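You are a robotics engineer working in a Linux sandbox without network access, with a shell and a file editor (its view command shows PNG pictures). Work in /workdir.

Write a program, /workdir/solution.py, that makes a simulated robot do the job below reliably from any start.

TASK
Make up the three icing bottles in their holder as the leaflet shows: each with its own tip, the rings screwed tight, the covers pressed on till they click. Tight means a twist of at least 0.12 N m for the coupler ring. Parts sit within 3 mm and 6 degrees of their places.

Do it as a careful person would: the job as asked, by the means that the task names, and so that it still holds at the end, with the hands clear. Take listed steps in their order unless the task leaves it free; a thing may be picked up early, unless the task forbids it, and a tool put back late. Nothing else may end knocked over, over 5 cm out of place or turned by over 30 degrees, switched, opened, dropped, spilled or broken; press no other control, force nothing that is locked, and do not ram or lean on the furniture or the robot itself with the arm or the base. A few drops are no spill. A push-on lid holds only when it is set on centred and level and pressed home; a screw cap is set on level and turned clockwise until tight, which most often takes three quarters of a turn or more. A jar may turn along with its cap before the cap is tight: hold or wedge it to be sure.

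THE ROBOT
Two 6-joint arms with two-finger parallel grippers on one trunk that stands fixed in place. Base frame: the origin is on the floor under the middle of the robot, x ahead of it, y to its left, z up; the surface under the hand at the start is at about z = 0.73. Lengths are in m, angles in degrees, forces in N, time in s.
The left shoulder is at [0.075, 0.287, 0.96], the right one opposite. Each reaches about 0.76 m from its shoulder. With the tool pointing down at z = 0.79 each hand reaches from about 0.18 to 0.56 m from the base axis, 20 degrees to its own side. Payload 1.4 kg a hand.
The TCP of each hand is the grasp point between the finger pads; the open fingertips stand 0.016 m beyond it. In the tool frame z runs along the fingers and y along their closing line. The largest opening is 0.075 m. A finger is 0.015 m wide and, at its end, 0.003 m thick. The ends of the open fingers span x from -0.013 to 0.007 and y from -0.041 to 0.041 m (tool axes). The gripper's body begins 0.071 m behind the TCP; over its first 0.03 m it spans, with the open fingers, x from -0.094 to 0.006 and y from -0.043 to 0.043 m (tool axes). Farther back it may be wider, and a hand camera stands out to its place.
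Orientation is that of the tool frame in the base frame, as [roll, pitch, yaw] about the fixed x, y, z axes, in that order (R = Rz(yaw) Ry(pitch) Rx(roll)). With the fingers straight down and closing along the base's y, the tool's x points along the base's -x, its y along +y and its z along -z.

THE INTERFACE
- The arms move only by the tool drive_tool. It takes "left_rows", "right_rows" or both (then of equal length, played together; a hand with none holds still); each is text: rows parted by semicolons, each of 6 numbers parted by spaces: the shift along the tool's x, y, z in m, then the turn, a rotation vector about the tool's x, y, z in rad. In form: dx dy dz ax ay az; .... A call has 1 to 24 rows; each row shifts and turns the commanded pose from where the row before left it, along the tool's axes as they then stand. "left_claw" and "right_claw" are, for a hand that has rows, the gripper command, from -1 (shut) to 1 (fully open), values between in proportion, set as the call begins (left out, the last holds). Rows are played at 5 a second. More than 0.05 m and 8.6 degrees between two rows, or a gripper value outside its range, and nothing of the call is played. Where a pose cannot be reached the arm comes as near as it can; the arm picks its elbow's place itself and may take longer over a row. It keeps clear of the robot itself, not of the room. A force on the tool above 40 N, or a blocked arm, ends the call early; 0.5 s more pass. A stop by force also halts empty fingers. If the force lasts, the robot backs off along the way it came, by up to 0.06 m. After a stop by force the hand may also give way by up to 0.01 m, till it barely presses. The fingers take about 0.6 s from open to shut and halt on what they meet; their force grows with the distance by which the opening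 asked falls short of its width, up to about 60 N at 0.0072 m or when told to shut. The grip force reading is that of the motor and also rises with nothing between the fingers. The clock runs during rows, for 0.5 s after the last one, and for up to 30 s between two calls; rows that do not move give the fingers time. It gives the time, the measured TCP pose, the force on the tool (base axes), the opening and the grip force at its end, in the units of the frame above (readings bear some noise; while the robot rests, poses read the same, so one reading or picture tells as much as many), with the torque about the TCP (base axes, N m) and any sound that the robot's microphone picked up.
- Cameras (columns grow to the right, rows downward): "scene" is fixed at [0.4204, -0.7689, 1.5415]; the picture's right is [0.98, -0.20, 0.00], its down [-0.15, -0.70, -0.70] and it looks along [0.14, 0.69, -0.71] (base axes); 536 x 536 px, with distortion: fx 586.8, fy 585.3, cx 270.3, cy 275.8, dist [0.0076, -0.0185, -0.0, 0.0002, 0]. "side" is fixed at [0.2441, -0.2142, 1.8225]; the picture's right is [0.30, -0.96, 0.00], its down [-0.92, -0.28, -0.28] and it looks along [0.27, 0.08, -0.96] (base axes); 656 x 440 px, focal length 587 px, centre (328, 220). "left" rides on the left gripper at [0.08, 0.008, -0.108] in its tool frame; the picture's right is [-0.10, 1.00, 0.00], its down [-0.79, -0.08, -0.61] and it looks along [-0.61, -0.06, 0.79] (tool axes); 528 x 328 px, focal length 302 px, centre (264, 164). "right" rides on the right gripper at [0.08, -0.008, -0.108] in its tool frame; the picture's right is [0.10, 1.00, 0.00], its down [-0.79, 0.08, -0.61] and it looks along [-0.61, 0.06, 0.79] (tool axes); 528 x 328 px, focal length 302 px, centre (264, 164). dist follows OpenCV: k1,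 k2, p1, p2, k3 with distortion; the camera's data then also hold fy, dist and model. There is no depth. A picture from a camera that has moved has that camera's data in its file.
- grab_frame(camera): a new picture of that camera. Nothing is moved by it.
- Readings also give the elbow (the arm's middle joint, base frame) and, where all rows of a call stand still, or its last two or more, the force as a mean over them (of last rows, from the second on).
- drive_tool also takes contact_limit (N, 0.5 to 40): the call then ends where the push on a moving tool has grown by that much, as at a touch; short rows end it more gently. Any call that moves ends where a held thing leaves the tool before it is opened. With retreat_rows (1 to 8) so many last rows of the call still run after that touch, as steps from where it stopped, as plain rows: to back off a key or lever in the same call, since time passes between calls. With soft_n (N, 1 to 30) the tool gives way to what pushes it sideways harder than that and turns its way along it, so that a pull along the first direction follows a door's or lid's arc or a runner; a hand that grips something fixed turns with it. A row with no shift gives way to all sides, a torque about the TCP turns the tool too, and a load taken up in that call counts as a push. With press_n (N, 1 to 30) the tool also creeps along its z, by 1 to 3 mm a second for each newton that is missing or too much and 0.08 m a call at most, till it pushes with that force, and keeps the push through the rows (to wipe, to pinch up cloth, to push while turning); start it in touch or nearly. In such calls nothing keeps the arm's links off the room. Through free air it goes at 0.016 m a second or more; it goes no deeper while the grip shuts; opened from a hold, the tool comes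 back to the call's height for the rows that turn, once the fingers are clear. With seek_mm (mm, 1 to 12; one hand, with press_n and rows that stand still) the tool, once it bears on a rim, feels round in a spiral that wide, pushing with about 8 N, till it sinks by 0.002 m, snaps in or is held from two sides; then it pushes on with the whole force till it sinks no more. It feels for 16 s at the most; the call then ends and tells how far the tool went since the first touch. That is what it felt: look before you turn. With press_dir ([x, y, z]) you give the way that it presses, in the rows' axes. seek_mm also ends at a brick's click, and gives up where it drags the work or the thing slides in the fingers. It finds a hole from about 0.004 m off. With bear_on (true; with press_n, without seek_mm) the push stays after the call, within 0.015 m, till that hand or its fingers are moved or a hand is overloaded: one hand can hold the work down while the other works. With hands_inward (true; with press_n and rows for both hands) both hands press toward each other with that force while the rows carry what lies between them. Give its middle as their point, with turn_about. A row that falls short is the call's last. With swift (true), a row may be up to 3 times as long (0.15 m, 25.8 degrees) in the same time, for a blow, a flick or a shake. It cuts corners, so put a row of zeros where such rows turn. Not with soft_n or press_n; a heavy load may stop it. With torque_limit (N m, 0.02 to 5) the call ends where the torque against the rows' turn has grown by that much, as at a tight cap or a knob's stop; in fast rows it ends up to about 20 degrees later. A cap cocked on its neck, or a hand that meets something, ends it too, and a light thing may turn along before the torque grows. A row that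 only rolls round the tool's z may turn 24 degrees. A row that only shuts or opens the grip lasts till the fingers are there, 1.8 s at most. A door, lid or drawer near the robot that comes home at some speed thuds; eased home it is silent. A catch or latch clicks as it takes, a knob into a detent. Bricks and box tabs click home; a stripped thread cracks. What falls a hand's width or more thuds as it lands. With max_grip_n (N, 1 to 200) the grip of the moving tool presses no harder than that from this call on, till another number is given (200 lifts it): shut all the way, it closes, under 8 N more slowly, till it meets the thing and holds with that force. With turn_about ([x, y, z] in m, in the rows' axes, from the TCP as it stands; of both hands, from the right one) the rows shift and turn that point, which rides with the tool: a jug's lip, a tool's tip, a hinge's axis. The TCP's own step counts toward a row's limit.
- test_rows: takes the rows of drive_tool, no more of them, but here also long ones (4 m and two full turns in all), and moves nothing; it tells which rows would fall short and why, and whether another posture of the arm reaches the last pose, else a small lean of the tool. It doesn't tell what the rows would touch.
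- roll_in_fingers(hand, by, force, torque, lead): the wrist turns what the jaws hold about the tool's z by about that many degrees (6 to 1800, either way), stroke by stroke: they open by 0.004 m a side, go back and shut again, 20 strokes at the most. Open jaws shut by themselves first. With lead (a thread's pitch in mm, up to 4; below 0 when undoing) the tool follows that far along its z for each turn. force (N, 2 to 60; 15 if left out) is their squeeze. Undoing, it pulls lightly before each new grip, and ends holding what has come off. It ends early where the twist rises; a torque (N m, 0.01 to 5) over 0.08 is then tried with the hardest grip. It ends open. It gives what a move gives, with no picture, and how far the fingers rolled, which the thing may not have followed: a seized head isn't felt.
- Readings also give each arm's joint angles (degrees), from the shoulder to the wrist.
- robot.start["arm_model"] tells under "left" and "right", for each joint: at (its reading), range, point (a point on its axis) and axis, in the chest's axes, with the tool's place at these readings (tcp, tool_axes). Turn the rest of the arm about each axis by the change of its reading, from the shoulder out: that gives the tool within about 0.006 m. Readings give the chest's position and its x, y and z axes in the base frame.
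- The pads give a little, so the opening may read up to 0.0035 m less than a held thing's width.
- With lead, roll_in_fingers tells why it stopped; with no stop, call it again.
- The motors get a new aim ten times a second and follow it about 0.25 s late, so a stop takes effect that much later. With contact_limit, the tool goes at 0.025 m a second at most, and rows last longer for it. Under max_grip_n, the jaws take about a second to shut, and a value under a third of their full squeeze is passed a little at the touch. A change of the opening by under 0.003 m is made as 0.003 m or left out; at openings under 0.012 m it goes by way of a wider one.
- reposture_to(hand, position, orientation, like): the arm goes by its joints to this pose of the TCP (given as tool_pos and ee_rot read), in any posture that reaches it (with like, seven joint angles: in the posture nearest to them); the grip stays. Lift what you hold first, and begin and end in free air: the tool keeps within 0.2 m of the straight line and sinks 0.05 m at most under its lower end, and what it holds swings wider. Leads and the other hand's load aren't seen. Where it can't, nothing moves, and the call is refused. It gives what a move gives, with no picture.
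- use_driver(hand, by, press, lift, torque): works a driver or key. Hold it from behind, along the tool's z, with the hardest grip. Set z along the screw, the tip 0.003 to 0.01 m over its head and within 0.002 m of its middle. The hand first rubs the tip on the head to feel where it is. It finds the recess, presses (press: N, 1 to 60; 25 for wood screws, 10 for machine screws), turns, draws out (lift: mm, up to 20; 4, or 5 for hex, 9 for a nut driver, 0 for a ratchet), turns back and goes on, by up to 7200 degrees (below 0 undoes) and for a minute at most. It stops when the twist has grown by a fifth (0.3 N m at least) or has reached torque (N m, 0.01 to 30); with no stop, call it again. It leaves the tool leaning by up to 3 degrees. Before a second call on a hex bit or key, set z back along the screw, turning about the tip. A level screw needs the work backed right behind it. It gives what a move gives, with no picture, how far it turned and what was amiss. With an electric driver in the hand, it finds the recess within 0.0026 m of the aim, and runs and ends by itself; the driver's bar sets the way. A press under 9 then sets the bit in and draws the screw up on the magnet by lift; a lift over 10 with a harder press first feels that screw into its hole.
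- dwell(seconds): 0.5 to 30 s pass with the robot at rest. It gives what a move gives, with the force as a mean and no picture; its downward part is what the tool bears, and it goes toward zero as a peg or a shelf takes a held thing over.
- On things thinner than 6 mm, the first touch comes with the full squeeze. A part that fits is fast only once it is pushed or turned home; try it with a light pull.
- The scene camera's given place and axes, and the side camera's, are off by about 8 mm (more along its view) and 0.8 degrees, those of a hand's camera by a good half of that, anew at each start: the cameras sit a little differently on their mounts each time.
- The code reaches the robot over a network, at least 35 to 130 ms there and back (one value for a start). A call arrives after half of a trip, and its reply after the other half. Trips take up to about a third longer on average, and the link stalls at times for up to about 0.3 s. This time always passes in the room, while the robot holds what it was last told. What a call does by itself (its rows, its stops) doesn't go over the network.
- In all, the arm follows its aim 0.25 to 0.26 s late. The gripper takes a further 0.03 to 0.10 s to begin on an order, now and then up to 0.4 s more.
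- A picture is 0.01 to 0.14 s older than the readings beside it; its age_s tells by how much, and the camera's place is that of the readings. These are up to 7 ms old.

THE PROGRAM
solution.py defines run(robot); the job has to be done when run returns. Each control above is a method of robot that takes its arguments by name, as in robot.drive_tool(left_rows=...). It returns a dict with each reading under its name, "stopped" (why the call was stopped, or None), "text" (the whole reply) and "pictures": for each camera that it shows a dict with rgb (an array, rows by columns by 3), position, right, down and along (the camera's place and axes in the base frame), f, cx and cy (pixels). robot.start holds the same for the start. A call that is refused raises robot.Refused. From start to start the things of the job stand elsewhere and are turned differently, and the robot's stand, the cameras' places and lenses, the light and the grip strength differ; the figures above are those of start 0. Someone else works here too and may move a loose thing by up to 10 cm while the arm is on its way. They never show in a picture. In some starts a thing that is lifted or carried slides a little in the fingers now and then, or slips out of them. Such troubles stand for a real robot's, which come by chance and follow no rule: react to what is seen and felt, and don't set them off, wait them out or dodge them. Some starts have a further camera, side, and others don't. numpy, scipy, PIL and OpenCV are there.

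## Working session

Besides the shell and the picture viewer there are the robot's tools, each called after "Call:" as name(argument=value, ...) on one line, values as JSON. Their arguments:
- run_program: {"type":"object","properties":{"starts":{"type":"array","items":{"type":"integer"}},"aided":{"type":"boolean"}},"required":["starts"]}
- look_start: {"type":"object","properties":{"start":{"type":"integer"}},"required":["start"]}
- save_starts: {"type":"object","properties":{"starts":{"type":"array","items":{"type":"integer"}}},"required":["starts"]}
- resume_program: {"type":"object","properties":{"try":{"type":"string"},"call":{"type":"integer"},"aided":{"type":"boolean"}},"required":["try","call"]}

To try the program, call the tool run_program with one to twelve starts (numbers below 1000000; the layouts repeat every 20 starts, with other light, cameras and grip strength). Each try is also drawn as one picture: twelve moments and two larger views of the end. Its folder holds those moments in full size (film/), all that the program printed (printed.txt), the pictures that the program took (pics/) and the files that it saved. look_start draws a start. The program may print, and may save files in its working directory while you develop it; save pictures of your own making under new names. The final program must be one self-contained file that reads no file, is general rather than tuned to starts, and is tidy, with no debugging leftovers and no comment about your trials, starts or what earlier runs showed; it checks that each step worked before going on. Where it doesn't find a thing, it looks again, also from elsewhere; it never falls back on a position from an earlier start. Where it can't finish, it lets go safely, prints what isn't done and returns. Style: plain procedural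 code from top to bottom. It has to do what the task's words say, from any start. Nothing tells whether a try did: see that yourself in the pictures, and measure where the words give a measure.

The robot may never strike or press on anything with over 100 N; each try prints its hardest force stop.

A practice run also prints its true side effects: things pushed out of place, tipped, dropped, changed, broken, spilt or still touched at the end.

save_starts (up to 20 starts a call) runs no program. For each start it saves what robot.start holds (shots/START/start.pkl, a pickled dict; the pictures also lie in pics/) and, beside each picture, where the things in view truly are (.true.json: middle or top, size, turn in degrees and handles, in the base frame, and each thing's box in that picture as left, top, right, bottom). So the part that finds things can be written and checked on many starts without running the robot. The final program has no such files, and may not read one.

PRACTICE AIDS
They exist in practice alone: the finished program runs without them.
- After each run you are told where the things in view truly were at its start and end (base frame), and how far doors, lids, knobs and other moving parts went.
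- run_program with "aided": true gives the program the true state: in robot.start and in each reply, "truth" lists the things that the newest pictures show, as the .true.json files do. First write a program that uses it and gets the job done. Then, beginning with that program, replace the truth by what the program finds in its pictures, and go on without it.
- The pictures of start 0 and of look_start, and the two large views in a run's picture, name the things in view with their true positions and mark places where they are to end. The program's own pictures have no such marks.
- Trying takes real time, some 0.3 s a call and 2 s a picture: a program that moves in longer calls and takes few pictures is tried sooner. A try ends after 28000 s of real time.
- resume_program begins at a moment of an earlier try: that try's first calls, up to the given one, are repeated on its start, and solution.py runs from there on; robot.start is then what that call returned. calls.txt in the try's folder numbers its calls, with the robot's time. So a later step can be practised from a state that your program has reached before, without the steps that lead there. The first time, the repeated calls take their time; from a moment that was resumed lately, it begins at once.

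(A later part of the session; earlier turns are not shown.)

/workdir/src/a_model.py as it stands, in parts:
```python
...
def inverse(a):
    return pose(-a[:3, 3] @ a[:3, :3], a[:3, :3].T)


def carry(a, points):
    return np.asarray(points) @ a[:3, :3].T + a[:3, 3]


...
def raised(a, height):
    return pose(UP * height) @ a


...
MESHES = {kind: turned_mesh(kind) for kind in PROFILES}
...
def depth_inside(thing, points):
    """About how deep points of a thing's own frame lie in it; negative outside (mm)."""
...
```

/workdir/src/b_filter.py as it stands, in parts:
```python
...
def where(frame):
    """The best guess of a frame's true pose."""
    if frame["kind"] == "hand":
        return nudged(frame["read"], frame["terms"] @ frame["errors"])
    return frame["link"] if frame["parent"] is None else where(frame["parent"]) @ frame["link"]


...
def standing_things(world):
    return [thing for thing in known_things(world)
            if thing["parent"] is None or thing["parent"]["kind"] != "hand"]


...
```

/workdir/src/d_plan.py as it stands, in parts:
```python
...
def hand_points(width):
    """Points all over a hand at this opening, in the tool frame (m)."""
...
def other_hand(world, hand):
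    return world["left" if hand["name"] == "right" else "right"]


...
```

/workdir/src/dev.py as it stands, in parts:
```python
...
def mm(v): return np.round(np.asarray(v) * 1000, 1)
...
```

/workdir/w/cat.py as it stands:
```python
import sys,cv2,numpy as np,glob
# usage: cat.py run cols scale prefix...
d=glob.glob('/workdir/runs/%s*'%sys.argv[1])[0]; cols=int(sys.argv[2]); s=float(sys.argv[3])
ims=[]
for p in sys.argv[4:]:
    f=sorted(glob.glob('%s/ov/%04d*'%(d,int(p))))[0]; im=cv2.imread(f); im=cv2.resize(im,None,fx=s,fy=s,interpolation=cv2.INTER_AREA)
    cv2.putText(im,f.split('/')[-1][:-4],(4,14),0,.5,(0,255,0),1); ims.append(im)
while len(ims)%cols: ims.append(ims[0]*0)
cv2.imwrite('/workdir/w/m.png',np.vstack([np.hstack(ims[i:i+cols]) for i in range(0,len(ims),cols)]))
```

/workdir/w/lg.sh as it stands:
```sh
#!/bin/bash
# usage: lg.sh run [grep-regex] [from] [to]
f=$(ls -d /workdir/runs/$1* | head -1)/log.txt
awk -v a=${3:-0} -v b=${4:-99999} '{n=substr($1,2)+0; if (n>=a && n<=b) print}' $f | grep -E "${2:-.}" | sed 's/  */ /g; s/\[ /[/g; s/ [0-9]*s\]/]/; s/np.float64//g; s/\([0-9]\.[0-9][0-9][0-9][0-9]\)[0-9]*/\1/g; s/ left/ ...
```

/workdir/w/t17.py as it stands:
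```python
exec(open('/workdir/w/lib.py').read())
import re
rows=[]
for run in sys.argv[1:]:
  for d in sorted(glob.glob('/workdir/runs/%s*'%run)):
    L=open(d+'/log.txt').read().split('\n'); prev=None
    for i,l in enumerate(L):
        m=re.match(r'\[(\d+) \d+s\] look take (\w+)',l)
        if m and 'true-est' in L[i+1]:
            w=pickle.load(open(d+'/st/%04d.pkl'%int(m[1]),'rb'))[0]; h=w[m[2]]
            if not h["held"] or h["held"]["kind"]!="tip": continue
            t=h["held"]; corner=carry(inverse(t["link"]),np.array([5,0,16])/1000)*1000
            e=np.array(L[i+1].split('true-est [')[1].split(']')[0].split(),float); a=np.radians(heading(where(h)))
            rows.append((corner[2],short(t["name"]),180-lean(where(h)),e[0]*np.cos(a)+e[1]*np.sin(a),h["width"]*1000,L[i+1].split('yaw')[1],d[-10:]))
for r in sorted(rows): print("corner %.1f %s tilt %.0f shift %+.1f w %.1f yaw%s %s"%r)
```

```bash
cd /workdir && ls runs | tail -30; time python3 w/t15.py
```

```text
009_start0
010_start0
011_start0
012_start0
013_start0
014_start0
015_start0
016_start0
017_start0
018_start11
018_start12
018_start17
018_start18
018_start2
018_start6
018_start7
018_start9
019_start0
019_start3
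020_start0
021_start0
022_start0
023_start1
023_start2
023_start4
023_start5
023_start6
023_start7
023_start8
023_start9
[[-142.  -82.    8.  -82.    8. -112.]
 [ 167.  112.  169.   82.  172.  112.]]
start [523.2 106.7 894.3] yaw 24.2 lean 162.4 goal [330. 330. 950.] yaw -15.0 lean 160.0 ends [ 20.5 160.7] angles [ 24.3  56.   41.   74.1 106.1  45.5] other [ 327.2 -327.9  948.6] yaw 15.1 lean 159.7
   0.0 0.0 clear 6.2<12.0 at [508.4 123.9 898.6]
   0.0 0.015 ik at [523.2 106.7 909.3] from [ 23.7  55.4  40.   74.  104.1  46.3]
   0.06 0.0 ik at [515.4 102.2 923. ] from [ 24.3  54.6  38.9  76.1 104.2  46.9]
[[-142.  -82.    8.  -82.    8. -112.]
 [ 167.  112.  169.   82.  172.  112.]]
start [518.5 117.2 852.4] yaw -0.5 lean 159.7 goal [330. 330. 950.] yaw -15.0 lean 160.0 ends [ 14.8 102.6] angles [22.9 46.  69.5 46.2 98.9 24. ] other [428.1 -11.2 895.4] yaw 49.8 lean 130.2
   0.0 0.0 clear 10.3<12.0 at [511.2 125.3 856.2]
   0.0 0.015 clear 10.5<12.0 at [518.5 117.2 867.4]
   0.0 0.03 clear 8.5<12.0 at [518.5 117.2 872.4]
   0.06 0.0 clear 8.9<12.0 at [511.5 117.2 871.2]
start [ 439.6 -220.1  771.2] yaw -49.9 lean 134.7 goal [521.8 115.1 919.8] yaw -20.0 lean 135.0 ends [16.4 15.5] angles [55.1 68.8 53.6 11.5 95.5  2.1] other [ 329.8 -328.2  948.8] yaw 14.4 lean 159.7
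   0.0 0.0 clear 8.9<12.0 at [475.6 -73.4 836.2]
   0.0 0.015 clear 9.8<12.0 at [476.7 -68.7 846.6]
   0.0 0.03 clear 11.0<12.0 at [476.7 -68.7 854.8]
   0.0 0.045 clear 7.5<12.0 at [479.4 -57.9 866.4]
   0.0 0.06 clear 8.8<12.0 at [ 439.6 -220.1  831.2]
   0.0 0.075 clear 4.8<12.0 at [ 439.6 -220.1  835.5]
   0.0 0.09 clear 1.8<12.0 at [ 439.6 -220.1  838.7]
   0.0 0.105 clear 10.4<12.0 at [ 439.6 -220.1  829.6]
   0.0 0.12 clear 3.7<12.0 at [ 439.6 -220.1  836.7]
   0.0 0.135 clear 1.8<12.0 at [ 439.6 -220.1  838.7]
   0.0 0.15 clear 11.0<12.0 at [ 439.6 -220.1  828.9]
   0.0 0.165 clear 9.8<12.0 at [ 439.6 -220.1  830.2]
   0.0 0.18 clear 1.8<12.0 at [ 439.6 -220.1  838.7]
   0.0 0.195 clear 11.3<12.0 at [ 439.6 -220.1  828.6]
   0.0 0.21 clear 10.4<12.0 at [ 439.6 -220.1  829.6]
   0.0 0.225 clear 9.6<12.0 at [ 439.6 -220.1  830.4]
   0.0 0.24 clear 11.5<12.0 at [ 439.6 -220.1  828.4]
   0.0 0.255 clear 10.8<12.0 at [ 439.6 -220.1  829.2]
   0.06 0.0 clear 11.7<12.0 at [ 407.4 -210.3  783.9]
   0.06 0.015 clear 10.4<12.0 at [ 407.4 -210.3  789.9]
   0.06 0.06 clear 10.7<12.0 at [ 410.4 -209.2  805.3]
   0.06 0.075 clear 10.9<12.0 at [ 412.6 -208.4  807.7]
   0.06 0.09 clear 11.0<12.0 at [ 414.3 -207.9  809.6]
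   0.06 0.105 clear 11.2<12.0 at [ 415.6 -207.4  811. ]
   0.06 0.12 clear 11.3<12.0 at [ 416.6 -207.   812.1]
   0.06 0.135 clear 11.7<12.0 at [ 417.4 -206.8  813. ]
   0.06 0.15 clear 10.3<12.0 at [ 414.3 -207.9  824.6]
   0.06 0.195 clear 10.7<12.0 at [ 417.2 -206.8  824.9]
   0.06 0.225 clear 10.6<12.0 at [ 418.1 -206.5  826.3]
   0.12 0.0 clear 11.0<12.0 at [ 330.2 -218.4  773.3]
   0.12 0.015 clear 9.2<12.0 at [ 366.8 -212.8  788.9]
   0.12 0.03 clear 6.6<12.0 at [ 378.6 -211.   796.3]
   0.12 0.045 clear 9.2<12.0 at [ 383.4 -210.3  801.9]
   0.12 0.06 clear 5.3<12.0 at [ 383.4 -210.3  807.9]
   0.12 0.075 clear 4.9<12.0 at [ 387.2 -209.7  811.9]
   0.12 0.105 clear 4.6<12.0 at [ 390.4 -209.2  820.3]
   0.12 0.12 clear 6.1<12.0 at [ 393.2 -208.8  822.8]
   0.12 0.135 clear 7.6<12.0 at [ 395.5 -208.4  824.9]
   0.12 0.15 clear 6.1<12.0 at [ 395.5 -208.4  829.2]
   0.12 0.165 clear 7.5<12.0 at [ 397.5 -208.1  830.7]
   0.12 0.18 clear 8.7<12.0 at [ 399.3 -207.9  832.1]
   0.12 0.195 clear 11.8<12.0 at [ 402.2 -207.4  831. ]
   0.12 0.21 clear 11.7<12.0 at [ 403.5 -207.2  832.1]
   0.12 0.225 clear 11.5<12.0 at [ 404.6 -207.   833.1]
   0.12 0.24 clear 11.3<12.0 at [ 405.6 -206.9  834. ]
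   0.12 0.255 clear 11.1<12.0 at [ 406.5 -206.8  834.9]
start [ 582.7 -159.7  765.7] yaw 9.9 lean 140.6 goal [523.3 104.7 892.2] yaw 30.0 lean 140.0 ends [ 8. 15.] angles [16.4 50.4 89.3 -0.4 92.3  3.4] other [328.7 330.3 954.4] yaw -15.0 lean 159.7
   0.0 0.0 clear 9.0<12.0 at [ 575.6 -128.   780.9]
   0.0 0.015 clear 10.4<12.0 at [ 575.6 -128.   794.1]
   0.0 0.03 clear 10.8<12.0 at [ 575.3 -126.7  807.8]
   0.0 0.045 clear 5.1<12.0 at [ 570.3 -104.6  827.7]
   0.0 0.06 clear 8.0<12.0 at [ 570.3 -104.6  839.6]
   0.0 0.075 clear 7.9<12.0 at [ 569.8 -102.2  851.9]
   0.0 0.09 clear 8.8<12.0 at [567.2 -90.7 865.2]
   0.0 0.105 clear 11.8<12.0 at [567.2 -90.7 876.3]
   0.0 0.12 clear 10.4<12.0 at [564.6 -79.2 887.7]
   0.0 0.15 clear 7.5<12.0 at [544.   12.7 915.7]
   0.0 0.165 ik at [525.9  93.2 930.7] from [40.6 54.6 42.1 44.  97.8  9.6]
   0.0 0.18 ik at [528.5  81.7 945.7] from [39.6 53.3 41.1 46.3 97.7  9.5]
   0.0 0.195 ik at [533.6  58.7 960.7] from [37.5 50.1 43.4 47.2 97.5  9.3]
   0.0 0.21 ik at [536.2  47.2 975.7] from [36.5 49.5 41.1 50.1 97.4  9.1]
   0.0 0.225 ik at [541.4  24.2 990.7] from [34.3 47.2 41.7 51.8 97.1  8.8]
   0.0 0.24 ik at [ 549.1  -10.3 1005.7] from [30.8 44.2 43.4 53.1 96.6  8.1]
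   0.0 0.255 ik at [ 556.9  -44.7 1020.7] from [27.2 42.4 43.1 55.3 96.   7.3]
   0.06 0.0 clear 7.9<12.0 at [ 522.7 -159.7  765.7]
   0.06 0.015 clear 10.7<12.0 at [ 515.6 -128.   794.1]
   0.06 0.03 clear 10.5<12.0 at [ 515.3 -126.7  807.8]
   0.06 0.045 clear 10.0<12.0 at [ 510.3 -104.6  827.7]
   0.06 0.06 clear 11.4<12.0 at [ 510.3 -104.6  839.6]
   0.06 0.075 clear 7.5<12.0 at [507.2 -90.7 854.2]
   0.06 0.105 clear 10.7<12.0 at [507.2 -90.7 876.3]
   0.06 0.12 clear 5.3<12.0 at [504.6 -79.2 887.7]
   0.06 0.135 clear 8.5<12.0 at [504.6 -79.2 900.7]
   0.06 0.15 clear 10.4<12.0 at [504.6 -79.2 915.7]
   0.06 0.165 ik at [513.3 104.7 930.7] from [44.1 53.  45.  42.7 98.8 10.9]
   0.06 0.18 ik at [503.3 104.7 945.7] from [44.8 50.8 45.6 44.5 99.3 11.5]
   0.06 0.195 ik at [493.3 104.7 960.7] from [45.6 48.9 45.6 46.5 99.8 12.2]
   0.06 0.21 ik at [483.3 104.7 975.7] from [ 46.4  47.2  45.1  48.7 100.3  12.8]
   0.06 0.225 ik at [473.3 104.7 990.7] from [ 47.2  45.9  44.1  51.3 100.8  13.5]
   0.06 0.24 ik at [ 463.3  104.7 1005.7] from [ 46.2  45.   42.1  54.2 100.8  13.4]
   0.06 0.255 ik at [ 468.5   81.7 1020.7] from [ 44.2  41.9  43.8  55.5 100.6  13.1]
   0.12 0.0 clear 10.4<12.0 at [ 473.9 -160.1  768.3]
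   0.12 0.015 ok
   0.12 0.15 ik at [523.3 104.7 915.7] from [43.4 55.2 44.4 41.1 98.4 10.4]
   0.12 0.165 ik at [512.4 104.7 930.7] from [44.2 52.5 46.  42.3 98.9 11. ]
   0.12 0.195 ik at [501.5 104.7 960.7] from [45.  51.1 41.7 48.1 99.5 11.7]
   0.12 0.21 ik at [490.6 104.7 975.7] from [ 45.9  49.1  41.8  50.1 100.   12.4]
   0.12 0.225 ik at [479.7 104.7 990.7] from [ 46.8  47.4  41.3  52.5 100.6  13.1]
   0.12 0.24 ik at [ 457.8  104.7 1005.7] from [ 48.6  43.1  45.4  53.  101.7  14.6]
   0.12 0.255 ik at [ 446.9  104.7 1020.7] from [ 49.6  42.1  43.5  56.  102.3  15.3]
start [ 433.6 -217.1  759. ] yaw -50.0 lean 135.6 goal [520.9 111.6 921.7] yaw -20.0 lean 134.9 ends [ 2.  14.2] angles [54.6 71.  51.7 13.2 95.2  2.7] other [ 330.8 -328.4  952.7] yaw 14.8 lean 160.2
   0.0 0.0 clear 11.0<12.0 at [ 458.1 -124.7  804.8]
   0.0 0.015 clear 11.4<12.0 at [470.2 -79.3 836. ]
   0.0 0.03 clear 10.3<12.0 at [473.  -68.7 849. ]
   0.0 0.075 clear 8.1<12.0 at [477.2 -52.8 877.9]
   0.0 0.09 clear -1.8<1.0 at [ 433.6 -217.1  849. ]
   0.0 0.165 clear 0.2<1.0 at [ 433.6 -217.1  841.5]
   0.0 0.18 clear -1.2<1.0 at [ 433.6 -217.1  843. ]
   0.0 0.195 clear -1.8<1.0 at [ 433.6 -217.1  850.8]
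   0.0 0.225 clear -0.1<1.0 at [ 433.6 -217.1  841.9]
   0.0 0.24 clear -1.8<1.0 at [ 433.6 -217.1  850.5]
   0.06 0.0 clear 10.5<12.0 at [ 392.2 -210.7  767.6]
   0.06 0.015 clear 11.6<12.0 at [ 392.2 -210.7  776.6]
   0.06 0.06 clear 11.2<12.0 at [ 389.1 -211.8  806.2]
   0.06 0.075 clear 11.6<12.0 at [ 393.5 -210.3  811.1]
   0.06 0.09 clear 4.9<12.0 at [ 391.  -211.1  823.3]
   0.06 0.105 clear 6.8<12.0 at [ 394.2 -210.   826.9]
   0.06 0.12 clear 8.4<12.0 at [ 396.8 -209.1  829.8]
   0.06 0.135 clear 9.6<11.7 at [ 398.9 -208.4  832.1]
   0.06 0.15 clear 9.9<11.2 at [ 400.7 -207.8  834. ]
   0.06 0.165 clear 9.8<10.8 at [ 402.2 -207.3  835.7]
   0.06 0.195 clear 3.7<10.7 at [ 402.6 -207.1  845.6]
   0.06 0.21 clear 2.7<10.5 at [ 403.6 -206.8  847. ]
   0.06 0.225 clear 1.8<10.3 at [ 404.5 -206.5  848.3]
   0.06 0.24 clear 1.0<10.1 at [ 405.3 -206.2  849.5]
   0.06 0.255 clear 0.3<9.9 at [ 406.1 -205.9  850.5]
   0.12 0.0 clear 9.9<12.0 at [ 313.6 -217.1  759. ]
   0.12 0.015 clear 9.6<12.0 at [ 313.6 -217.1  774. ]
   0.12 0.03 clear 10.2<12.0 at [ 349.1 -211.8  786.2]
   0.12 0.045 clear 10.5<12.0 at [ 366.8 -209.1  792.3]
   0.12 0.06 clear 10.7<12.0 at [ 377.4 -207.5  795.9]
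   0.12 0.075 clear 10.4<12.0 at [ 381.3 -207.   800. ]
   0.12 0.09 clear 8.5<12.0 at [ 381.3 -207.   805.4]
   0.12 0.105 clear 8.1<12.0 at [ 384.5 -206.5  808.3]
   0.12 0.12 clear 7.1<12.0 at [ 387.3 -206.1  810.8]
   0.12 0.135 clear 8.6<12.0 at [ 389.6 -205.7  812.9]
   0.12 0.15 clear 7.1<12.0 at [ 389.6 -205.7  817.2]
   0.12 0.165 clear 8.5<12.0 at [ 391.6 -205.4  818.8]
   0.12 0.18 clear 9.6<12.0 at [ 393.4 -205.1  820.1]
   0.12 0.195 clear 6.7<12.0 at [ 390.4 -205.6  828.7]
   0.12 0.21 clear 6.5<12.0 at [ 392.  -205.4  830.1]
   0.12 0.225 clear 6.4<12.0 at [ 393.4 -205.1  831.4]
   0.12 0.24 clear 6.5<12.0 at [ 394.7 -205.   832.5]
   0.12 0.255 clear 7.2<12.0 at [ 395.8 -204.8  833.6]
real	0m4.989s
user	0m5.118s
sys	0m0.040s
```

View /workdir/start0/pics/000_scene.png

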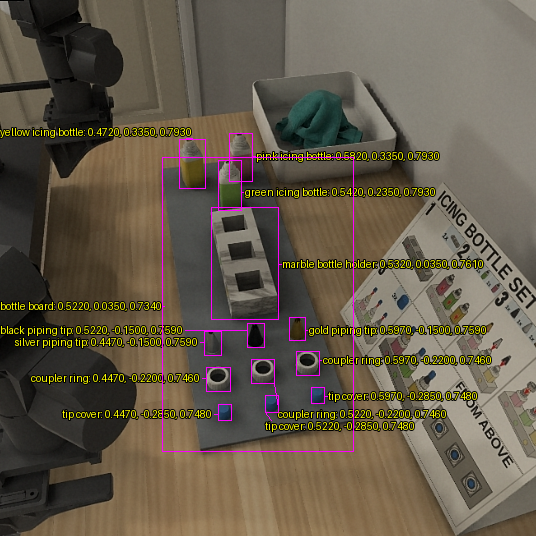

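```bash
cd /workdir && cat > w/t18.py <<'EOF'
exec(open('/workdir/w/lib.py').read())
def parts(world, hand, at):
    points = hand_points(hand["width"])
    if hand["held"]:
        load = MESHES[hand["held"]["kind"]][:, ::4].reshape(-1, 3) / 1000
        points = np.r_[points, carry(hand["held"]["link"], load)]
    P=carry(at,points); other=other_hand(world,hand)
    out=[]
    for t in standing_things(world)+[other]:
        d=-depth_inside(t, carry(inverse(where(t)), P) * 1000)
        out.append((round(d.min()-40*(t is other),1), t["name"], mm(points[d.argmin()]), mm(where(t)[:3,3])))
    return sorted(out,key=lambda o:o[0])[:3]
for run,n,name in (("023_start1",638,"left"),("023_start8",732,"left")):
    world,h,v,r=load(run,n)
    for dz in (0,0.03,0.06,0.075,0.1):
        print(run,dz,parts(world,h,raised(where(h),dz)))
EOF
python3 w/t18.py; W=220 w/lg.sh 023_start1 . 610 700 | head -70
```

```text
023_start1 0 [(np.float64(16.4), 'board', array([18. ,  2. ,  5.8]), array([520.6,  29.6, 729.8])), (np.float64(31.3), 'right', array([ -85.,  -40., -130.]), array([ 329.8, -328.2,  948.8])), (np.float64(34.2), 'cover 2', array([ -5.8, -11.1,  29.6]), array([ 444.3, -290.3,  738. ]))]
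023_start1 0.03 [(np.float64(21.0), 'right', array([ -85.,  -40., -130.]), array([ 329.8, -328.2,  948.8])), (np.float64(36.2), 'cover 2', array([ -5.8, -11.1,  29.6]), array([ 444.3, -290.3,  738. ])), (np.float64(46.4), 'board', array([18. ,  2. ,  5.8]), array([520.6,  29.6, 729.8]))]
023_start1 0.06 [(np.float64(8.8), 'right', array([ -85.,  -40., -130.]), array([ 329.8, -328.2,  948.8])), (np.float64(56.6), 'cover 2', array([ 12.7, -15.1,  11.1]), array([ 444.3, -290.3,  738. ])), (np.float64(70.7), 'cover 1', array([-16.6,   7.6,  21.9]), array([ 519.3, -290.6,  738. ]))]
023_start1 0.075 [(np.float64(-3.7), 'right', array([ -85.,  -40., -130.]), array([ 329.8, -328.2,  948.8])), (np.float64(71.5), 'cover 2', array([18. ,  2. ,  5.8]), array([ 444.3, -290.3,  738. ])), (np.float64(71.7), 'cover 1', array([-7.2,  7.5, 31.1]), array([ 519.3, -290.6,  738. ]))]
023_start1 0.1 [(np.float64(-12.4), 'right', array([ -94. ,  -45.4, -100. ]), array([ 329.8, -328.2,  948.8])), (np.float64(95.3), 'holder', array([  6. ,  26.5, -11.6]), array([531.1,  29.4, 738.2])), (np.float64(96.5), 'cover 2', array([15.6, 11.1,  8.3]), array([ 444.3, -290.3,  738. ]))]
023_start8 0 [(np.float64(2.0), 'board', array([-6.2, -2. , 32.8]), array([517.9,  27.7, 729.8])), (np.float64(32.3), 'right', array([ -85.,  -40., -130.]), array([ 330.8, -328.4,  952.7])), (np.float64(39.0), 'cover 1', array([-13.2, -11.1,  21.1]), array([ 438.8, -291.7,  738. ]))]
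023_start8 0.03 [(np.float64(22.0), 'right', array([ -85.,  -40., -130.]), array([ 330.8, -328.4,  952.7])), (np.float64(32.0), 'board', array([-6.2, -2. , 32.8]), array([517.9,  27.7, 729.8])), (np.float64(41.1), 'cover 1', array([-13.2, -11.1,  21.1]), array([ 438.8, -291.7,  738. ]))]
023_start8 0.06 [(np.float64(20.9), 'right', array([ -85.,  -40., -130.]), array([ 330.8, -328.4,  952.7])), (np.float64(42.1), 'cover 1', array([ -3.8, -11. ,  30.3]), array([ 438.8, -291.7,  738. ])), (np.float64(62.0), 'board', array([-6.2, -2. , 32.8]), array([517.9,  27.7, 729.8]))]
023_start8 0.075 [(np.float64(7.3), 'right', array([ -85.,  -40., -130.]), array([ 330.8, -328.4,  952.7])), (np.float64(57.1), 'cover 1', array([-6.2, -2. , 32.8]), array([ 438.8, -291.7,  738. ])), (np.float64(73.9), 'holder', array([  6. ,  35.7, -32.4]), array([528.3,  27.1, 738.3]))]
023_start8 0.1 [(np.float64(-1.8), 'right', array([ -85.,  -40., -130.]), array([ 330.8, -328.4,  952.7])), (np.float64(82.1), 'cover 1', array([-6.2, -2. , 32.8]), array([ 438.8, -291.7,  738. ])), (np.float64(82.2), 'cover 2', array([-6.2, -2. , 32.8]), array([ 513.6, -292.7,  738. ]))]
[613] look screw_down L [0.6 0.6 -0.3] [0.1 -0. 0.1] ho:88 bo:86 r2:81 r3:75 yb:76 bt:64 gb:83 st:89 pb:75 gt:61 1.1s
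[613] r3 est [531.9 35. 843.6] lean 0.1 true-est [0.1 0. 0.4] yaw -173.0 tilt 0
[616] settle (3) L at [523.4 27.4 855.6] yaw 10.0 lean 154.8 miss [0.8 0.4 0.1] [-0.4 0.2 0. ] lag [-0.5 1.1 -6.9] [0.5 0.3 -0. ] F [-4.9, 3.5, -0.7] w 52.4 g 0.1
[617] set_jaws (1) L at [523.6 28. 855.8] yaw 10.1 lean 154.9 lag [-0.7 0.4 -7.1] [0.5 0.2 -0.1] F [0.4, -1.2, 1.7] w 35.2 g 31.5
[618] move (1) push 1 Mz -0.03 L at [523.7 28.6 855.8] yaw 10.1 lean 155.0 miss [0.4 -0.9 -0.2] [-0.3 -0. -0.2] lag [-2. 0.3 -5.2] [0.1 0.7 -0.2] F [0.9, -1.1, 0.3] w 35.2 g 31.6
[619] move (1) push 1 Mz 0.03 L at [523.7 28.9 855.7] yaw 9.7 lean 155.1 miss [0.4 -1. -0.1] [-0.3 -0.1 -0.9] lag [-2.1 0.1 -5.2] [0. 0.7 -1. ] F [0.6, -0.2, 0.9] w 35.2 g 31.5
[620] move (1) push 1 Mz 0.15 L at [523.4 28.8 855.7] yaw 9.1 lean 155.0 miss [0.7 -0.8 -0.1] [-0.2 0. -1.6] lag [-1.8 0.4 -5.2] [0.2 0.8 -1.7] F [0.4, -1.6, 1.4] w 35.2 g 30.9
[621] move (1) push 1 Mz 0.21 L at [523.3 29.3 855.6] yaw 7.9 lean 154.8 miss [0.7 -1.1 -0. ] [-0.1 0.1 -1.6] lag [-1.7 0.1 -5.2] [0.3 1. -1.7] F [0.5, -2.3, 1.3] w 35.2 g 30.9
[622] move (1) push 1 Mz 0.35 L at [523.1 28.9 855.6] yaw 7.4 lean 155.1 miss [0.9 -0.6 -0. ] [-0.2 -0.1 -2.4] lag [-1.5 0.6 -5.1] [0.2 0.7 -2.5] F [-0.5, -0.6, -0.3] w 35.2 g 30.8
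[623] move (1) push 1 Mz 0.43 L at [523.4 29.2 855.6] yaw 6.5 lean 154.9 miss [0.7 -0.7 -0. ] [-0.1 0.1 -2.8] lag [-1.8 0.5 -5.2] [0.3 0.9 -2.9] F [1.4, -1.8, 1.2] w 35.0 g 30.2
[623] twist_tight (7) True friction 0.06 height 88.9
[626] PART ring 1 cp 626
[627] plan_carry (0) ring 1 ('left', np.int64(45), np.int64(-50), np.int64(-20))
[630] look take L [1.7 0.7 -1.6] [0.1 0.1 0. ] bo:90 r1:95 c1:94 c2:94 c3:95 1.0s
[630] r1 est [447. -220.5 745.8] lean 0.0 true-est [0. 0.5 0.2] yaw 180.0 tilt 0
[632] look take L [1.2 0.1 -0.5] [-0.1 0.1 -0. ] bo:87 r1:87 c1:95 c2:95 c3:96 0.7s
[632] r1 est [447. -220.5 745.8] lean 0.0 true-est [-0. 0.5 0.2] yaw 180.0 tilt 0
[635] settle (2) L at [437.7 -218.4 755.2] yaw -50.1 lean 135.0 miss [0.4 0.8 -0.5] [-0. 0. 0.1] lag [-2.2 3.4 -10.5] [0.7 0.2 -0.3] F [2.6, -3.5, -1.2] w 60.0 g 0.1
[636] set_jaws (1) L at [437.8 -218.7 754.9] yaw -50.0 lean 134.9 lag [-2.3 3.7 -10.2] [0.7 0.5 -0.4] F [1.1, -0.9, 0.7] w 36.8 g 15.0
[638] look take L [0.8 -0.1 -0.8] [-0. 0.1 -0. ] bo:88 r1:84 c2:94 c3:95 0.8s
[638] r1 est [448.1 -222.2 762. ] lean 0.3 true-est [-0.1 1.2 0. ] yaw -180.0 tilt 0
[638] TROUBLE no free way for the L hand
[641] look put L [0.4 -0.1 -1.1] [-0. 0. -0.] bo:89 r1:87 c1:94 c2:94 c3:96 0.9s
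[641] r1 est [437.3 -207.5 758.7] lean 0.3 true-est [-0.3 0.5 0.3] yaw -180.0 tilt 0
[642] watch (1) [348.3 -315.1 823.4] yaw 49.6 lean 129.9
[644] look put L [0.7 -0.1 0.3] [-0.1 -0. -0. ] bo:86 r1:88 c1:87 c2:93 c3:96 1.1s
[644] r1 est [438. -208.9 760.2] lean 0.2 true-est [-0. -0.1 -0.2] yaw -180.0 tilt 0
[645] look put R [0.2 1.1 0.6] [0. -0.2 0.1] ho:62 bo:85 r1:85 c1:90 c2:89 c3:92 1.2s
[645] r1 est [438. -208.8 760.1] lean 0.2 true-est [0. -0.2 -0.1] yaw -180.0 tilt 0
[650] settle (5) L at [428.9 -205.4 758.3] yaw -49.8 lean 134.3 miss [-0.5 0.4 -0.2] [0.1 0.2 0.1] lag [-1.6 1.5 -8.1] [0.5 0.1 -0.4] F [-0.6, 0.6, -0.3] w 36.8 g 15.1
[655] lower (5) bearing 18.0 L at [430.6 -210.2 753.7] yaw -49.6 lean 133.2 miss [-2.2 5.1 -5.6] [1. 0.8 -0.2] lag [-4.8 9.7 -18.4] [1.9 1.4 -0.2] F [-3.2, 4.0, 1.6] w 36.8 g 15.1
[656] look put L [1.4 0. 0.7] [-0.2 -0. -0. ] bo:82 r1:85 c1:95 c2:94 c3:94 0.7s
[656] r1 est [440.1 -212.1 746.3] lean 1.2 true-est [-0.1 0.1 0.7] yaw -180.0 tilt 1
[657] look put R [0.3 0.3 0.1] [0. 0. 0.1] ho:62 bo:83 r1:79 c1:90 c2:89 c3:92 1.4s
[657] r1 est [440.2 -212.2 746.3] lean 1.3 true-est [-0.2 0.2 0.7] yaw -180.0 tilt 1
[664] free_hands (26) done
[666] plan_carry (0) ring 1 ('left', np.int64(40), np.int64(-50), np.int64(-20))
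[669] look take L [0.2 1.7 -1.2] [-0. 0.1 -0. ] bo:90 r1:45 c1:94 c2:93 c3:93 0.8s
[669] r1 est [438. -209.8 745.7] lean 0.1 true-est [3. -3.2 0.3] yaw -180.0 tilt 0
[671] find (0) ring 1 beat 0.19 -> 0.80 r1 est [527.9 -190.3 745.7] lean 0.0 true-est [-0.9 0.3 0.3] yaw -178.0 tilt 0
[671] look take L [1.3 0.1 -0.5] [-0.1 0. 0. ] bo:88 r1:79 c1:95 c2:95 1.9s
[671] r1 est [527.9 -190.3 745.7] lean 0.0 true-est [-0.9 0.3 0.3] yaw -178.0 tilt 0
[671] TROUBLE the ring 1 is not where it was
[673] free_hands (2) done
[674] plan_carry (0) ring 1 ('right', np.int64(45), np.int64(10), np.int64(20))
[677] look take R [0.4 -0.3 1. ] [0.1 -0. -0.1] ho:75 bo:86 r1:90 r2:82 c1:88 c3:92 yb:77 bt:96 0.9s
[677] r1 est [527. -189.9 745.7] lean 0.0 true-est [-0. -0.1 0.3] yaw -178.0 tilt 0
[679] look take R [0.7 -0.2 0.5] [-0. 0. 0.1] ho:75 bo:77 r1:82 c1:92 c3:93 yb:87 0.9s
[679] r1 est [526.7 -190. 745.7] lean 0.0 true-est [0.3 0. 0.3] yaw -178.0 tilt 0
[681] settle (1) R at [513.2 -196.1 755. ] yaw 9.8 lean 134.8 miss [0.5 0.1 -0.3] [-0. 0.2 0.2] lag [-0.3 0.4 -2.2] [-0.3 0.5 0.1] F [0.4, -0.5, 1.2] w 60.4 g 0.0
[682] set_jaws (1) R at [513.6 -195.9 755. ] yaw 9.5 lean 134.6 lag [-0.7 0.2 -2.2] [-0.4 0.6 0.4] F [-0.2, -0.3, -0.8] w 36.2 g 13.7
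[684] look take R [0.2 0.2 0.1] [-0. 0.1 0.1] ho:78 bo:78 r1:84 r2:69 c1:92 c3:94 yb:82 0.9s
[684] r1 est [526.1 -189.4 756.3] lean 0.4 true-est [-0.1 0.4 0.7] yaw -178.0 tilt 0
[686] look put R [-0.8 -0.4 -0.7] [-0. 0.2 0.1] bo:79 r1:73 st:71 pb:59 gt:58 0.9s
[686] r1 est [529.6 117.3 914.5] lean 0.1 true-est [1.4 0.7 0.5] yaw -168.0 tilt 0
[687] watch (1) [482.1 241.7 980.3] yaw -69.3 lean 129.8
[689] look put R [-0.3 0.9 -0.3] [0. 0.1 0.2] bo:77 r1:78 r3:78 st:73 pb:46 gt:54 1.3s
[689] r1 est [530.8 118.1 905.9] lean 0.2 true-est [1.2 0.9 0.1] yaw -168.0 tilt 0
[690] look put L [-0.1 -1.2 0.2] [0.1 -0.1 0.2] ho:63 bo:85 r1:75 r2:69 r3:82 c1:93 c2:94 yb:85 bt:91 gb:85 st:76 pb:83 gt:72 1.6s
[690] r1 est [531.4 118.3 905.6] lean 0.3 true-est [0.6 0.7 0.4] yaw -168.0 tilt 0
[691] settle (1) R at [520.3 109. 910.1] yaw 19.7 lean 134.5 miss [0.2 0.2 0.7] [0.1 -0.2 0.3] lag [0.7 0.2 0.7] [-0.1 -0.1 0.5] F [2.7, 2.6, 0.7] w 36.2 g 14.2
```

```bash
cd /workdir && python3 w/cat.py 023_start1 2 0.6 657 669 671 677; W=200 w/lg.sh 023_start9 . 660 705 | grep -v "^\[[0-9]*\] look put"
```

```text
[661] look take L [2.1 0.8 -1.8] [0.6 0.3 0. ] bo:88 r2:45 c1:71 c2:90 c3:95 0.7s
[661] r2 est [445.9 -219. 745.8] lean 0.0 true-est [1.1 -1. 0.2] yaw 180.0 tilt 0
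[663] find (0) ring 2 beat 0.59 -> 0.83 r2 est [447.8 -221.9 745.8] lean 0.0 true-est [-0.8 1.9 0.2] yaw 180.0 tilt 0
[663] look take L [1.1 0.7 -0.9] [0. -0.1 0.1] bo:89 r2:82 c1:95 c2:92 c3:96 1.1s
[663] r2 est [447.8 -221.9 745.8] lean 0.0 true-est [-0.8 1.9 0.2] yaw 180.0 tilt 0
[666] settle (2) L at [437.2 -216.8 755.2] yaw -49.8 lean 135.0 miss [-0.5 0.8 -0.5] [-0.2 0.2 -0.2] lag [-6.8 4.9 -10.3] [0.9 1.4 -0.8] F [-1.0, 1.0, 0.3] w 60.3 g 0.1
[667] set_jaws (1) L at [437.4 -217.7 755.6] yaw -50.3 lean 134.7 lag [-7. 5.8 -10.7] [1.3 1.4 -0.3] F [0.0, -1.3, 0.3] w 36.7 g 14.3
[669] look take L [0.1 0.3 -1.7] [0.2 0.1 -0. ] bo:90 r2:68 c1:94 c3:95 0.9s
[669] r2 est [448.9 -224.8 761.3] lean 1.0 true-est [-0.9 1.8 0.7] yaw 180.0 tilt 1
[669] TROUBLE no free way for the L hand
[672] r2 est [436.7 -208.1 760. ] lean 0.4 true-est [-0.7 1.1 1. ] yaw 180.0 tilt 0
[673] watch (1) [321.3 -285.7 831.4] yaw 34.7 lean 129.9
[675] r2 est [438.6 -210.8 762.6] lean 1.4 true-est [-0.6 1.8 1.4] yaw 180.0 tilt 1
[676] r2 est [437.9 -209.6 763. ] lean 1.4 true-est [0.1 0.6 1. ] yaw 180.0 tilt 1
[678] settle (2) L at [427.5 -202.3 760.8] yaw -50.1 lean 135.0 miss [-0.4 -0.1 -2.2] [0.1 0.2 -0.2] lag [-2.4 4.2 -9.7] [1.1 0.9 0. ] F [-0.6, 1.1, -0.1] w 36.7 g 14.0
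[683] lower (5) bearing 19.0 L at [430.7 -206.2 755.3] yaw -50.2 lean 134.1 miss [-3.6 3.8 -6.6] [0.8 0.7 0. ] lag [-6.9 9.9 -19.1] [2.1 1.9 -0.1] F [0.6, -0.9, 2.3] w 36.7 g 13.9
[684] r2 est [440.3 -210.9 745.9] lean 1.3 true-est [-0.3 0.9 1.1] yaw 180.0 tilt 1
[685] r2 est [440.1 -210.6 746.2] lean 1.3 true-est [-0.1 0.6 0.8] yaw 180.0 tilt 1
[692] free_hands (23) done
[694] plan_carry (0) ring 2 ('left', np.int64(40), np.int64(-50), np.int64(-20))
[697] find (0) ring 2 beat 0.19 -> 0.86 r2 est [493.3 -198.5 745.8] lean 0.0 true-est [-0.3 0.5 0.2] yaw -177.0 tilt 0
[697] look take L [1.1 0.7 -1.5] [0.1 0. 0. ] bo:90 r2:86 c1:94 c2:94 c3:95 1.8s
[697] r2 est [493.3 -198.5 745.8] lean 0.0 true-est [-0.3 0.5 0.2] yaw -177.0 tilt 0
[697] TROUBLE the ring 2 is not where it was
[699] free_hands (2) done
[700] plan_carry (0) ring 2 ('left', np.int64(45), np.int64(-40), np.int64(-20))
[703] look take L [0.7 0.6 -0.9] [0.1 0.1 0. ] bo:89 r2:92 c1:94 c2:94 c3:95 0.9s
[703] r2 est [493.2 -198.5 745.8] lean 0.0 true-est [-0.2 0.5 0.2] yaw -177.0 tilt 0
[705] look take L [0.5 0.1 -0.4] [0. 0. 0.] bo:86 r2:84 c1:94 c2:95 c3:94 0.8s
[705] r2 est [493. -198.6 745.8] lean 0.0 true-est [-0. 0.6 0.2] yaw -177.0 tilt 0
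```

View /workdir/w/m.png

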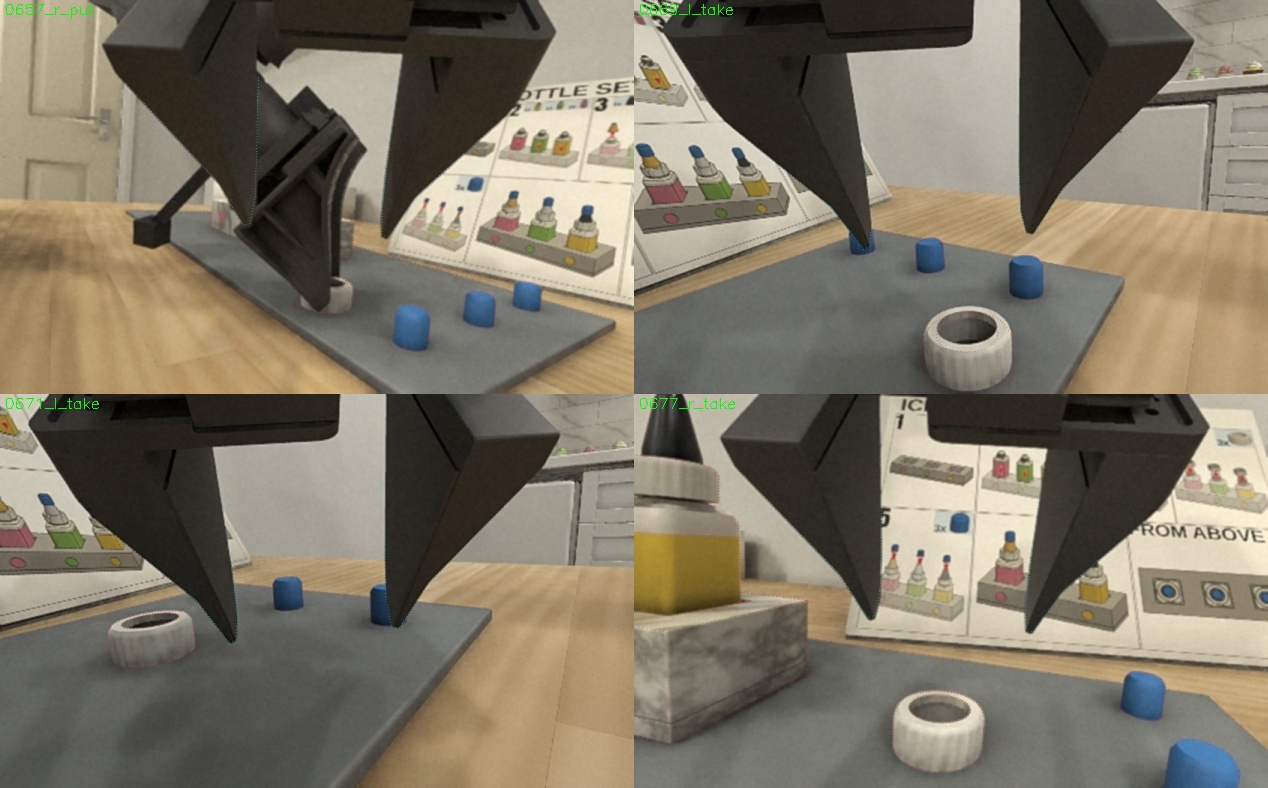

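```bash
cd /workdir && python3 w/t17.py 019 023 2>&1 | tail -40; for s in 4 7; do W=170 w/lg.sh 023_start$s 'TROUBLE|PART .* tip'; done
```

```text
corner 1.3 gt tilt 45 shift +3.7 w 22.8 yaw -85.0 tilt 0 023_start9
corner 2.2 st tilt 29 shift +1.6 w 23.3 yaw -97.0 tilt 1 023_start5
corner 2.6 gt tilt 45 shift +6.0 w 22.0 yaw -106.0 tilt 0 023_start4
corner 3.0 st tilt 29 shift +3.3 w 23.2 yaw -97.0 tilt 0 023_start9
corner 3.1 gt tilt 40 shift +2.8 w 25.8 yaw -84.0 tilt 1 023_start8
corner 3.1 bt tilt 24 shift +0.7 w 23.2 yaw -91.0 tilt 1 019_start0
corner 3.2 st tilt 29 shift +0.9 w 25.8 yaw -73.0 tilt 1 019_start0
corner 3.3 st tilt 29 shift +1.1 w 23.6 yaw -91.0 tilt 1 023_start1
corner 3.3 st tilt 34 shift +4.5 w 22.7 yaw -99.0 tilt 1 023_start4
corner 3.4 st tilt 25 shift +1.8 w 23.5 yaw -93.0 tilt 1 023_start4
corner 3.4 gt tilt 40 shift +1.1 w 23.1 yaw -90.0 tilt 0 023_start6
corner 3.4 gt tilt 44 shift -0.1 w 23.2 yaw -91.0 tilt 1 023_start2
corner 3.4 gt tilt 45 shift +1.4 w 23.5 yaw -91.0 tilt 0 019_start0
corner 3.5 st tilt 29 shift +2.5 w 25.8 yaw -107.0 tilt 1 023_start2
corner 3.5 gt tilt 45 shift +5.3 w 22.9 yaw -84.0 tilt 1 023_start7
corner 3.8 bt tilt 19 shift +0.5 w 23.1 yaw -90.0 tilt 1 023_start6
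corner 3.9 bt tilt 25 shift +1.0 w 23.2 yaw -90.0 tilt 0 023_start4
corner 3.9 gt tilt 45 shift +2.4 w 22.4 yaw -101.0 tilt 2 023_start5
corner 4.0 gt tilt 40 shift -0.8 w 22.4 yaw -103.0 tilt 0 023_start1
corner 4.1 bt tilt 24 shift +1.1 w 23.2 yaw -91.0 tilt 0 023_start2
corner 4.2 bt tilt 24 shift +0.6 w 23.2 yaw -90.0 tilt 1 023_start5
corner 4.2 gt tilt 39 shift +1.7 w 22.4 yaw -100.0 tilt 0 023_start8
corner 4.2 gt tilt 19 shift +0.6 w 23.5 yaw -93.0 tilt 1 023_start7
corner 4.3 bt tilt 24 shift +1.6 w 23.5 yaw -90.0 tilt 1 023_start7
corner 4.5 bt tilt 25 shift +1.5 w 23.6 yaw -90.0 tilt 0 023_start1
corner 4.6 bt tilt 19 shift +2.0 w 22.7 yaw -101.0 tilt 1 019_start3
corner 4.6 gt tilt 44 shift +1.0 w 22.4 yaw -99.0 tilt 1 019_start3
corner 4.7 st tilt 29 shift +2.9 w 22.8 yaw -79.0 tilt 1 023_start8
corner 4.7 bt tilt 25 shift +0.6 w 23.1 yaw -90.0 tilt 1 023_start9
corner 4.9 bt tilt 19 shift -0.0 w 23.2 yaw -91.0 tilt 1 023_start8
corner 5.0 st tilt 29 shift +3.8 w 22.4 yaw -105.0 tilt 1 019_start3
corner 5.1 st tilt 29 shift +0.1 w 23.7 yaw -89.0 tilt 1 023_start6
corner 5.2 st tilt 30 shift -4.8 w 22.6 yaw -100.0 tilt 1 023_start7
[171] PART black tip cp 171
[209] PART silver tip cp 209
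[289] TROUBLE the silver tip does not go onto its seat
[357] PART gold tip cp 357
[921] TROUBLE no free way for the L hand
[923] TROUBLE no free way for the L hand
[923] TROUBLE no free way for the L hand
[923] TROUBLE no free way for the L hand
[923] TROUBLE no free way for the L hand
[923] TROUBLE no free way for the L hand
[923] TROUBLE no free way for the L hand
[923] TROUBLE no free way for the L hand
[165] PART black tip cp 165
[203] PART silver tip cp 203
[252] PART gold tip cp 252
[335] TROUBLE the gold tip does not go onto its seat
```

```bash
cd /workdir && cat w/t17.py; cat w/dry.py
```

```text
exec(open('/workdir/w/lib.py').read())
import re
rows=[]
for run in sys.argv[1:]:
  for d in sorted(glob.glob('/workdir/runs/%s*'%run)):
    L=open(d+'/log.txt').read().split('\n'); prev=None
    for i,l in enumerate(L):
        m=re.match(r'\[(\d+) \d+s\] look take (\w+)',l)
        if m and 'true-est' in L[i+1]:
            w=pickle.load(open(d+'/st/%04d.pkl'%int(m[1]),'rb'))[0]; h=w[m[2]]
            if not h["held"] or h["held"]["kind"]!="tip": continue
            t=h["held"]; corner=carry(inverse(t["link"]),np.array([5,0,16])/1000)*1000
            e=np.array(L[i+1].split('true-est [')[1].split(']')[0].split(),float); a=np.radians(heading(where(h)))
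            rows.append((corner[2],short(t["name"]),180-lean(where(h)),e[0]*np.cos(a)+e[1]*np.sin(a),h["width"]*1000,L[i+1].split('yaw')[1],d[-10:]))
for r in sorted(rows): print("corner %.1f %s tilt %.0f shift %+.1f w %.1f yaw%s %s"%r)
exec(open('/workdir/w/lib.py').read())
fs=sorted(glob.glob('/workdir/runs/018_start6/st/*.pkl')); world=pickle.load(open(fs[0],'rb'))[0]; add_things(world)
cnt={}
for t in json_truth():
    n=t["name"]; kind=[k for w,k in (("holder","holder"),("board","board"),("icing","bottle"),("piping","tip"),("ring","ring"),("cover","cover")) if w in n][0]; cnt[kind]=cnt.get(kind,0)+1
    name=kind if kind in ("holder","board") else n.split()[0]+" "+kind if kind in("bottle","tip") else "%s %d"%(kind,cnt[kind])
    attach(world,world[name],None,pose([*t["centre"][:2],t["foot_top_z"][0]])@spun(t["yaw"]+90),spread(1,1))
def setp(h,at):
    h["angles"]=solve_arm(h,at); h["read"]=at; h["errors"]=h["errors"]*0
def parkall():
    for n in HANDS: h=world[n]; setp(h,tool_at((0.33,0.33*side(h),0.95),-15*side(h),20)); h["width"]=.05; h["held"]=None
if __name__=="__main__":
  parkall()
  for n in HANDS: print(n,[None if (a:=solve_arm(world[n],lookout(world[n],k),bend=45)) is None else round(a[2]) for k in range(len(LOOKOUTS))])
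  for thing,seat in list_steps(world):
    parkall(); t=time.time(); p=plan_carry(world,thing,where(thing),seat); print(thing["name"],seat["parent"]["name"],p and (p[0]["name"],p[1:]),"%.1fs"%(time.time()-t),end=" ")
    if p:
        h,tilt,a,b=p; h["width"]=open_width(thing); g=grip_pose(thing,where(thing),a,tilt); print(route(world,h,raised(g,.05)) is not None,end=" "); attach(world,thing,h,inverse(g)@where(thing),spread(1,1)); setp(h,raised(g,.015)); h["held"]=thing; h["width"]-=.022
        t=time.time(); w=route(world,h,over_seat(h,seat,b,seat["mouth"]+.014)); print(w and [mm(x[:3,3]) for x in w],"%.1fs"%(time.time()-t))
    enter_on_seat(world,thing,seat); parkall()
    if thing["kind"]=="ring": t=time.time(); p=plan_strokes(world,thing); print("   strokes",p[0]["name"],p[1],p[2][0],p[2][-1],"%.1fs"%(time.time()-t)); thing["link"]=raised(thing["link"],-.01)
```

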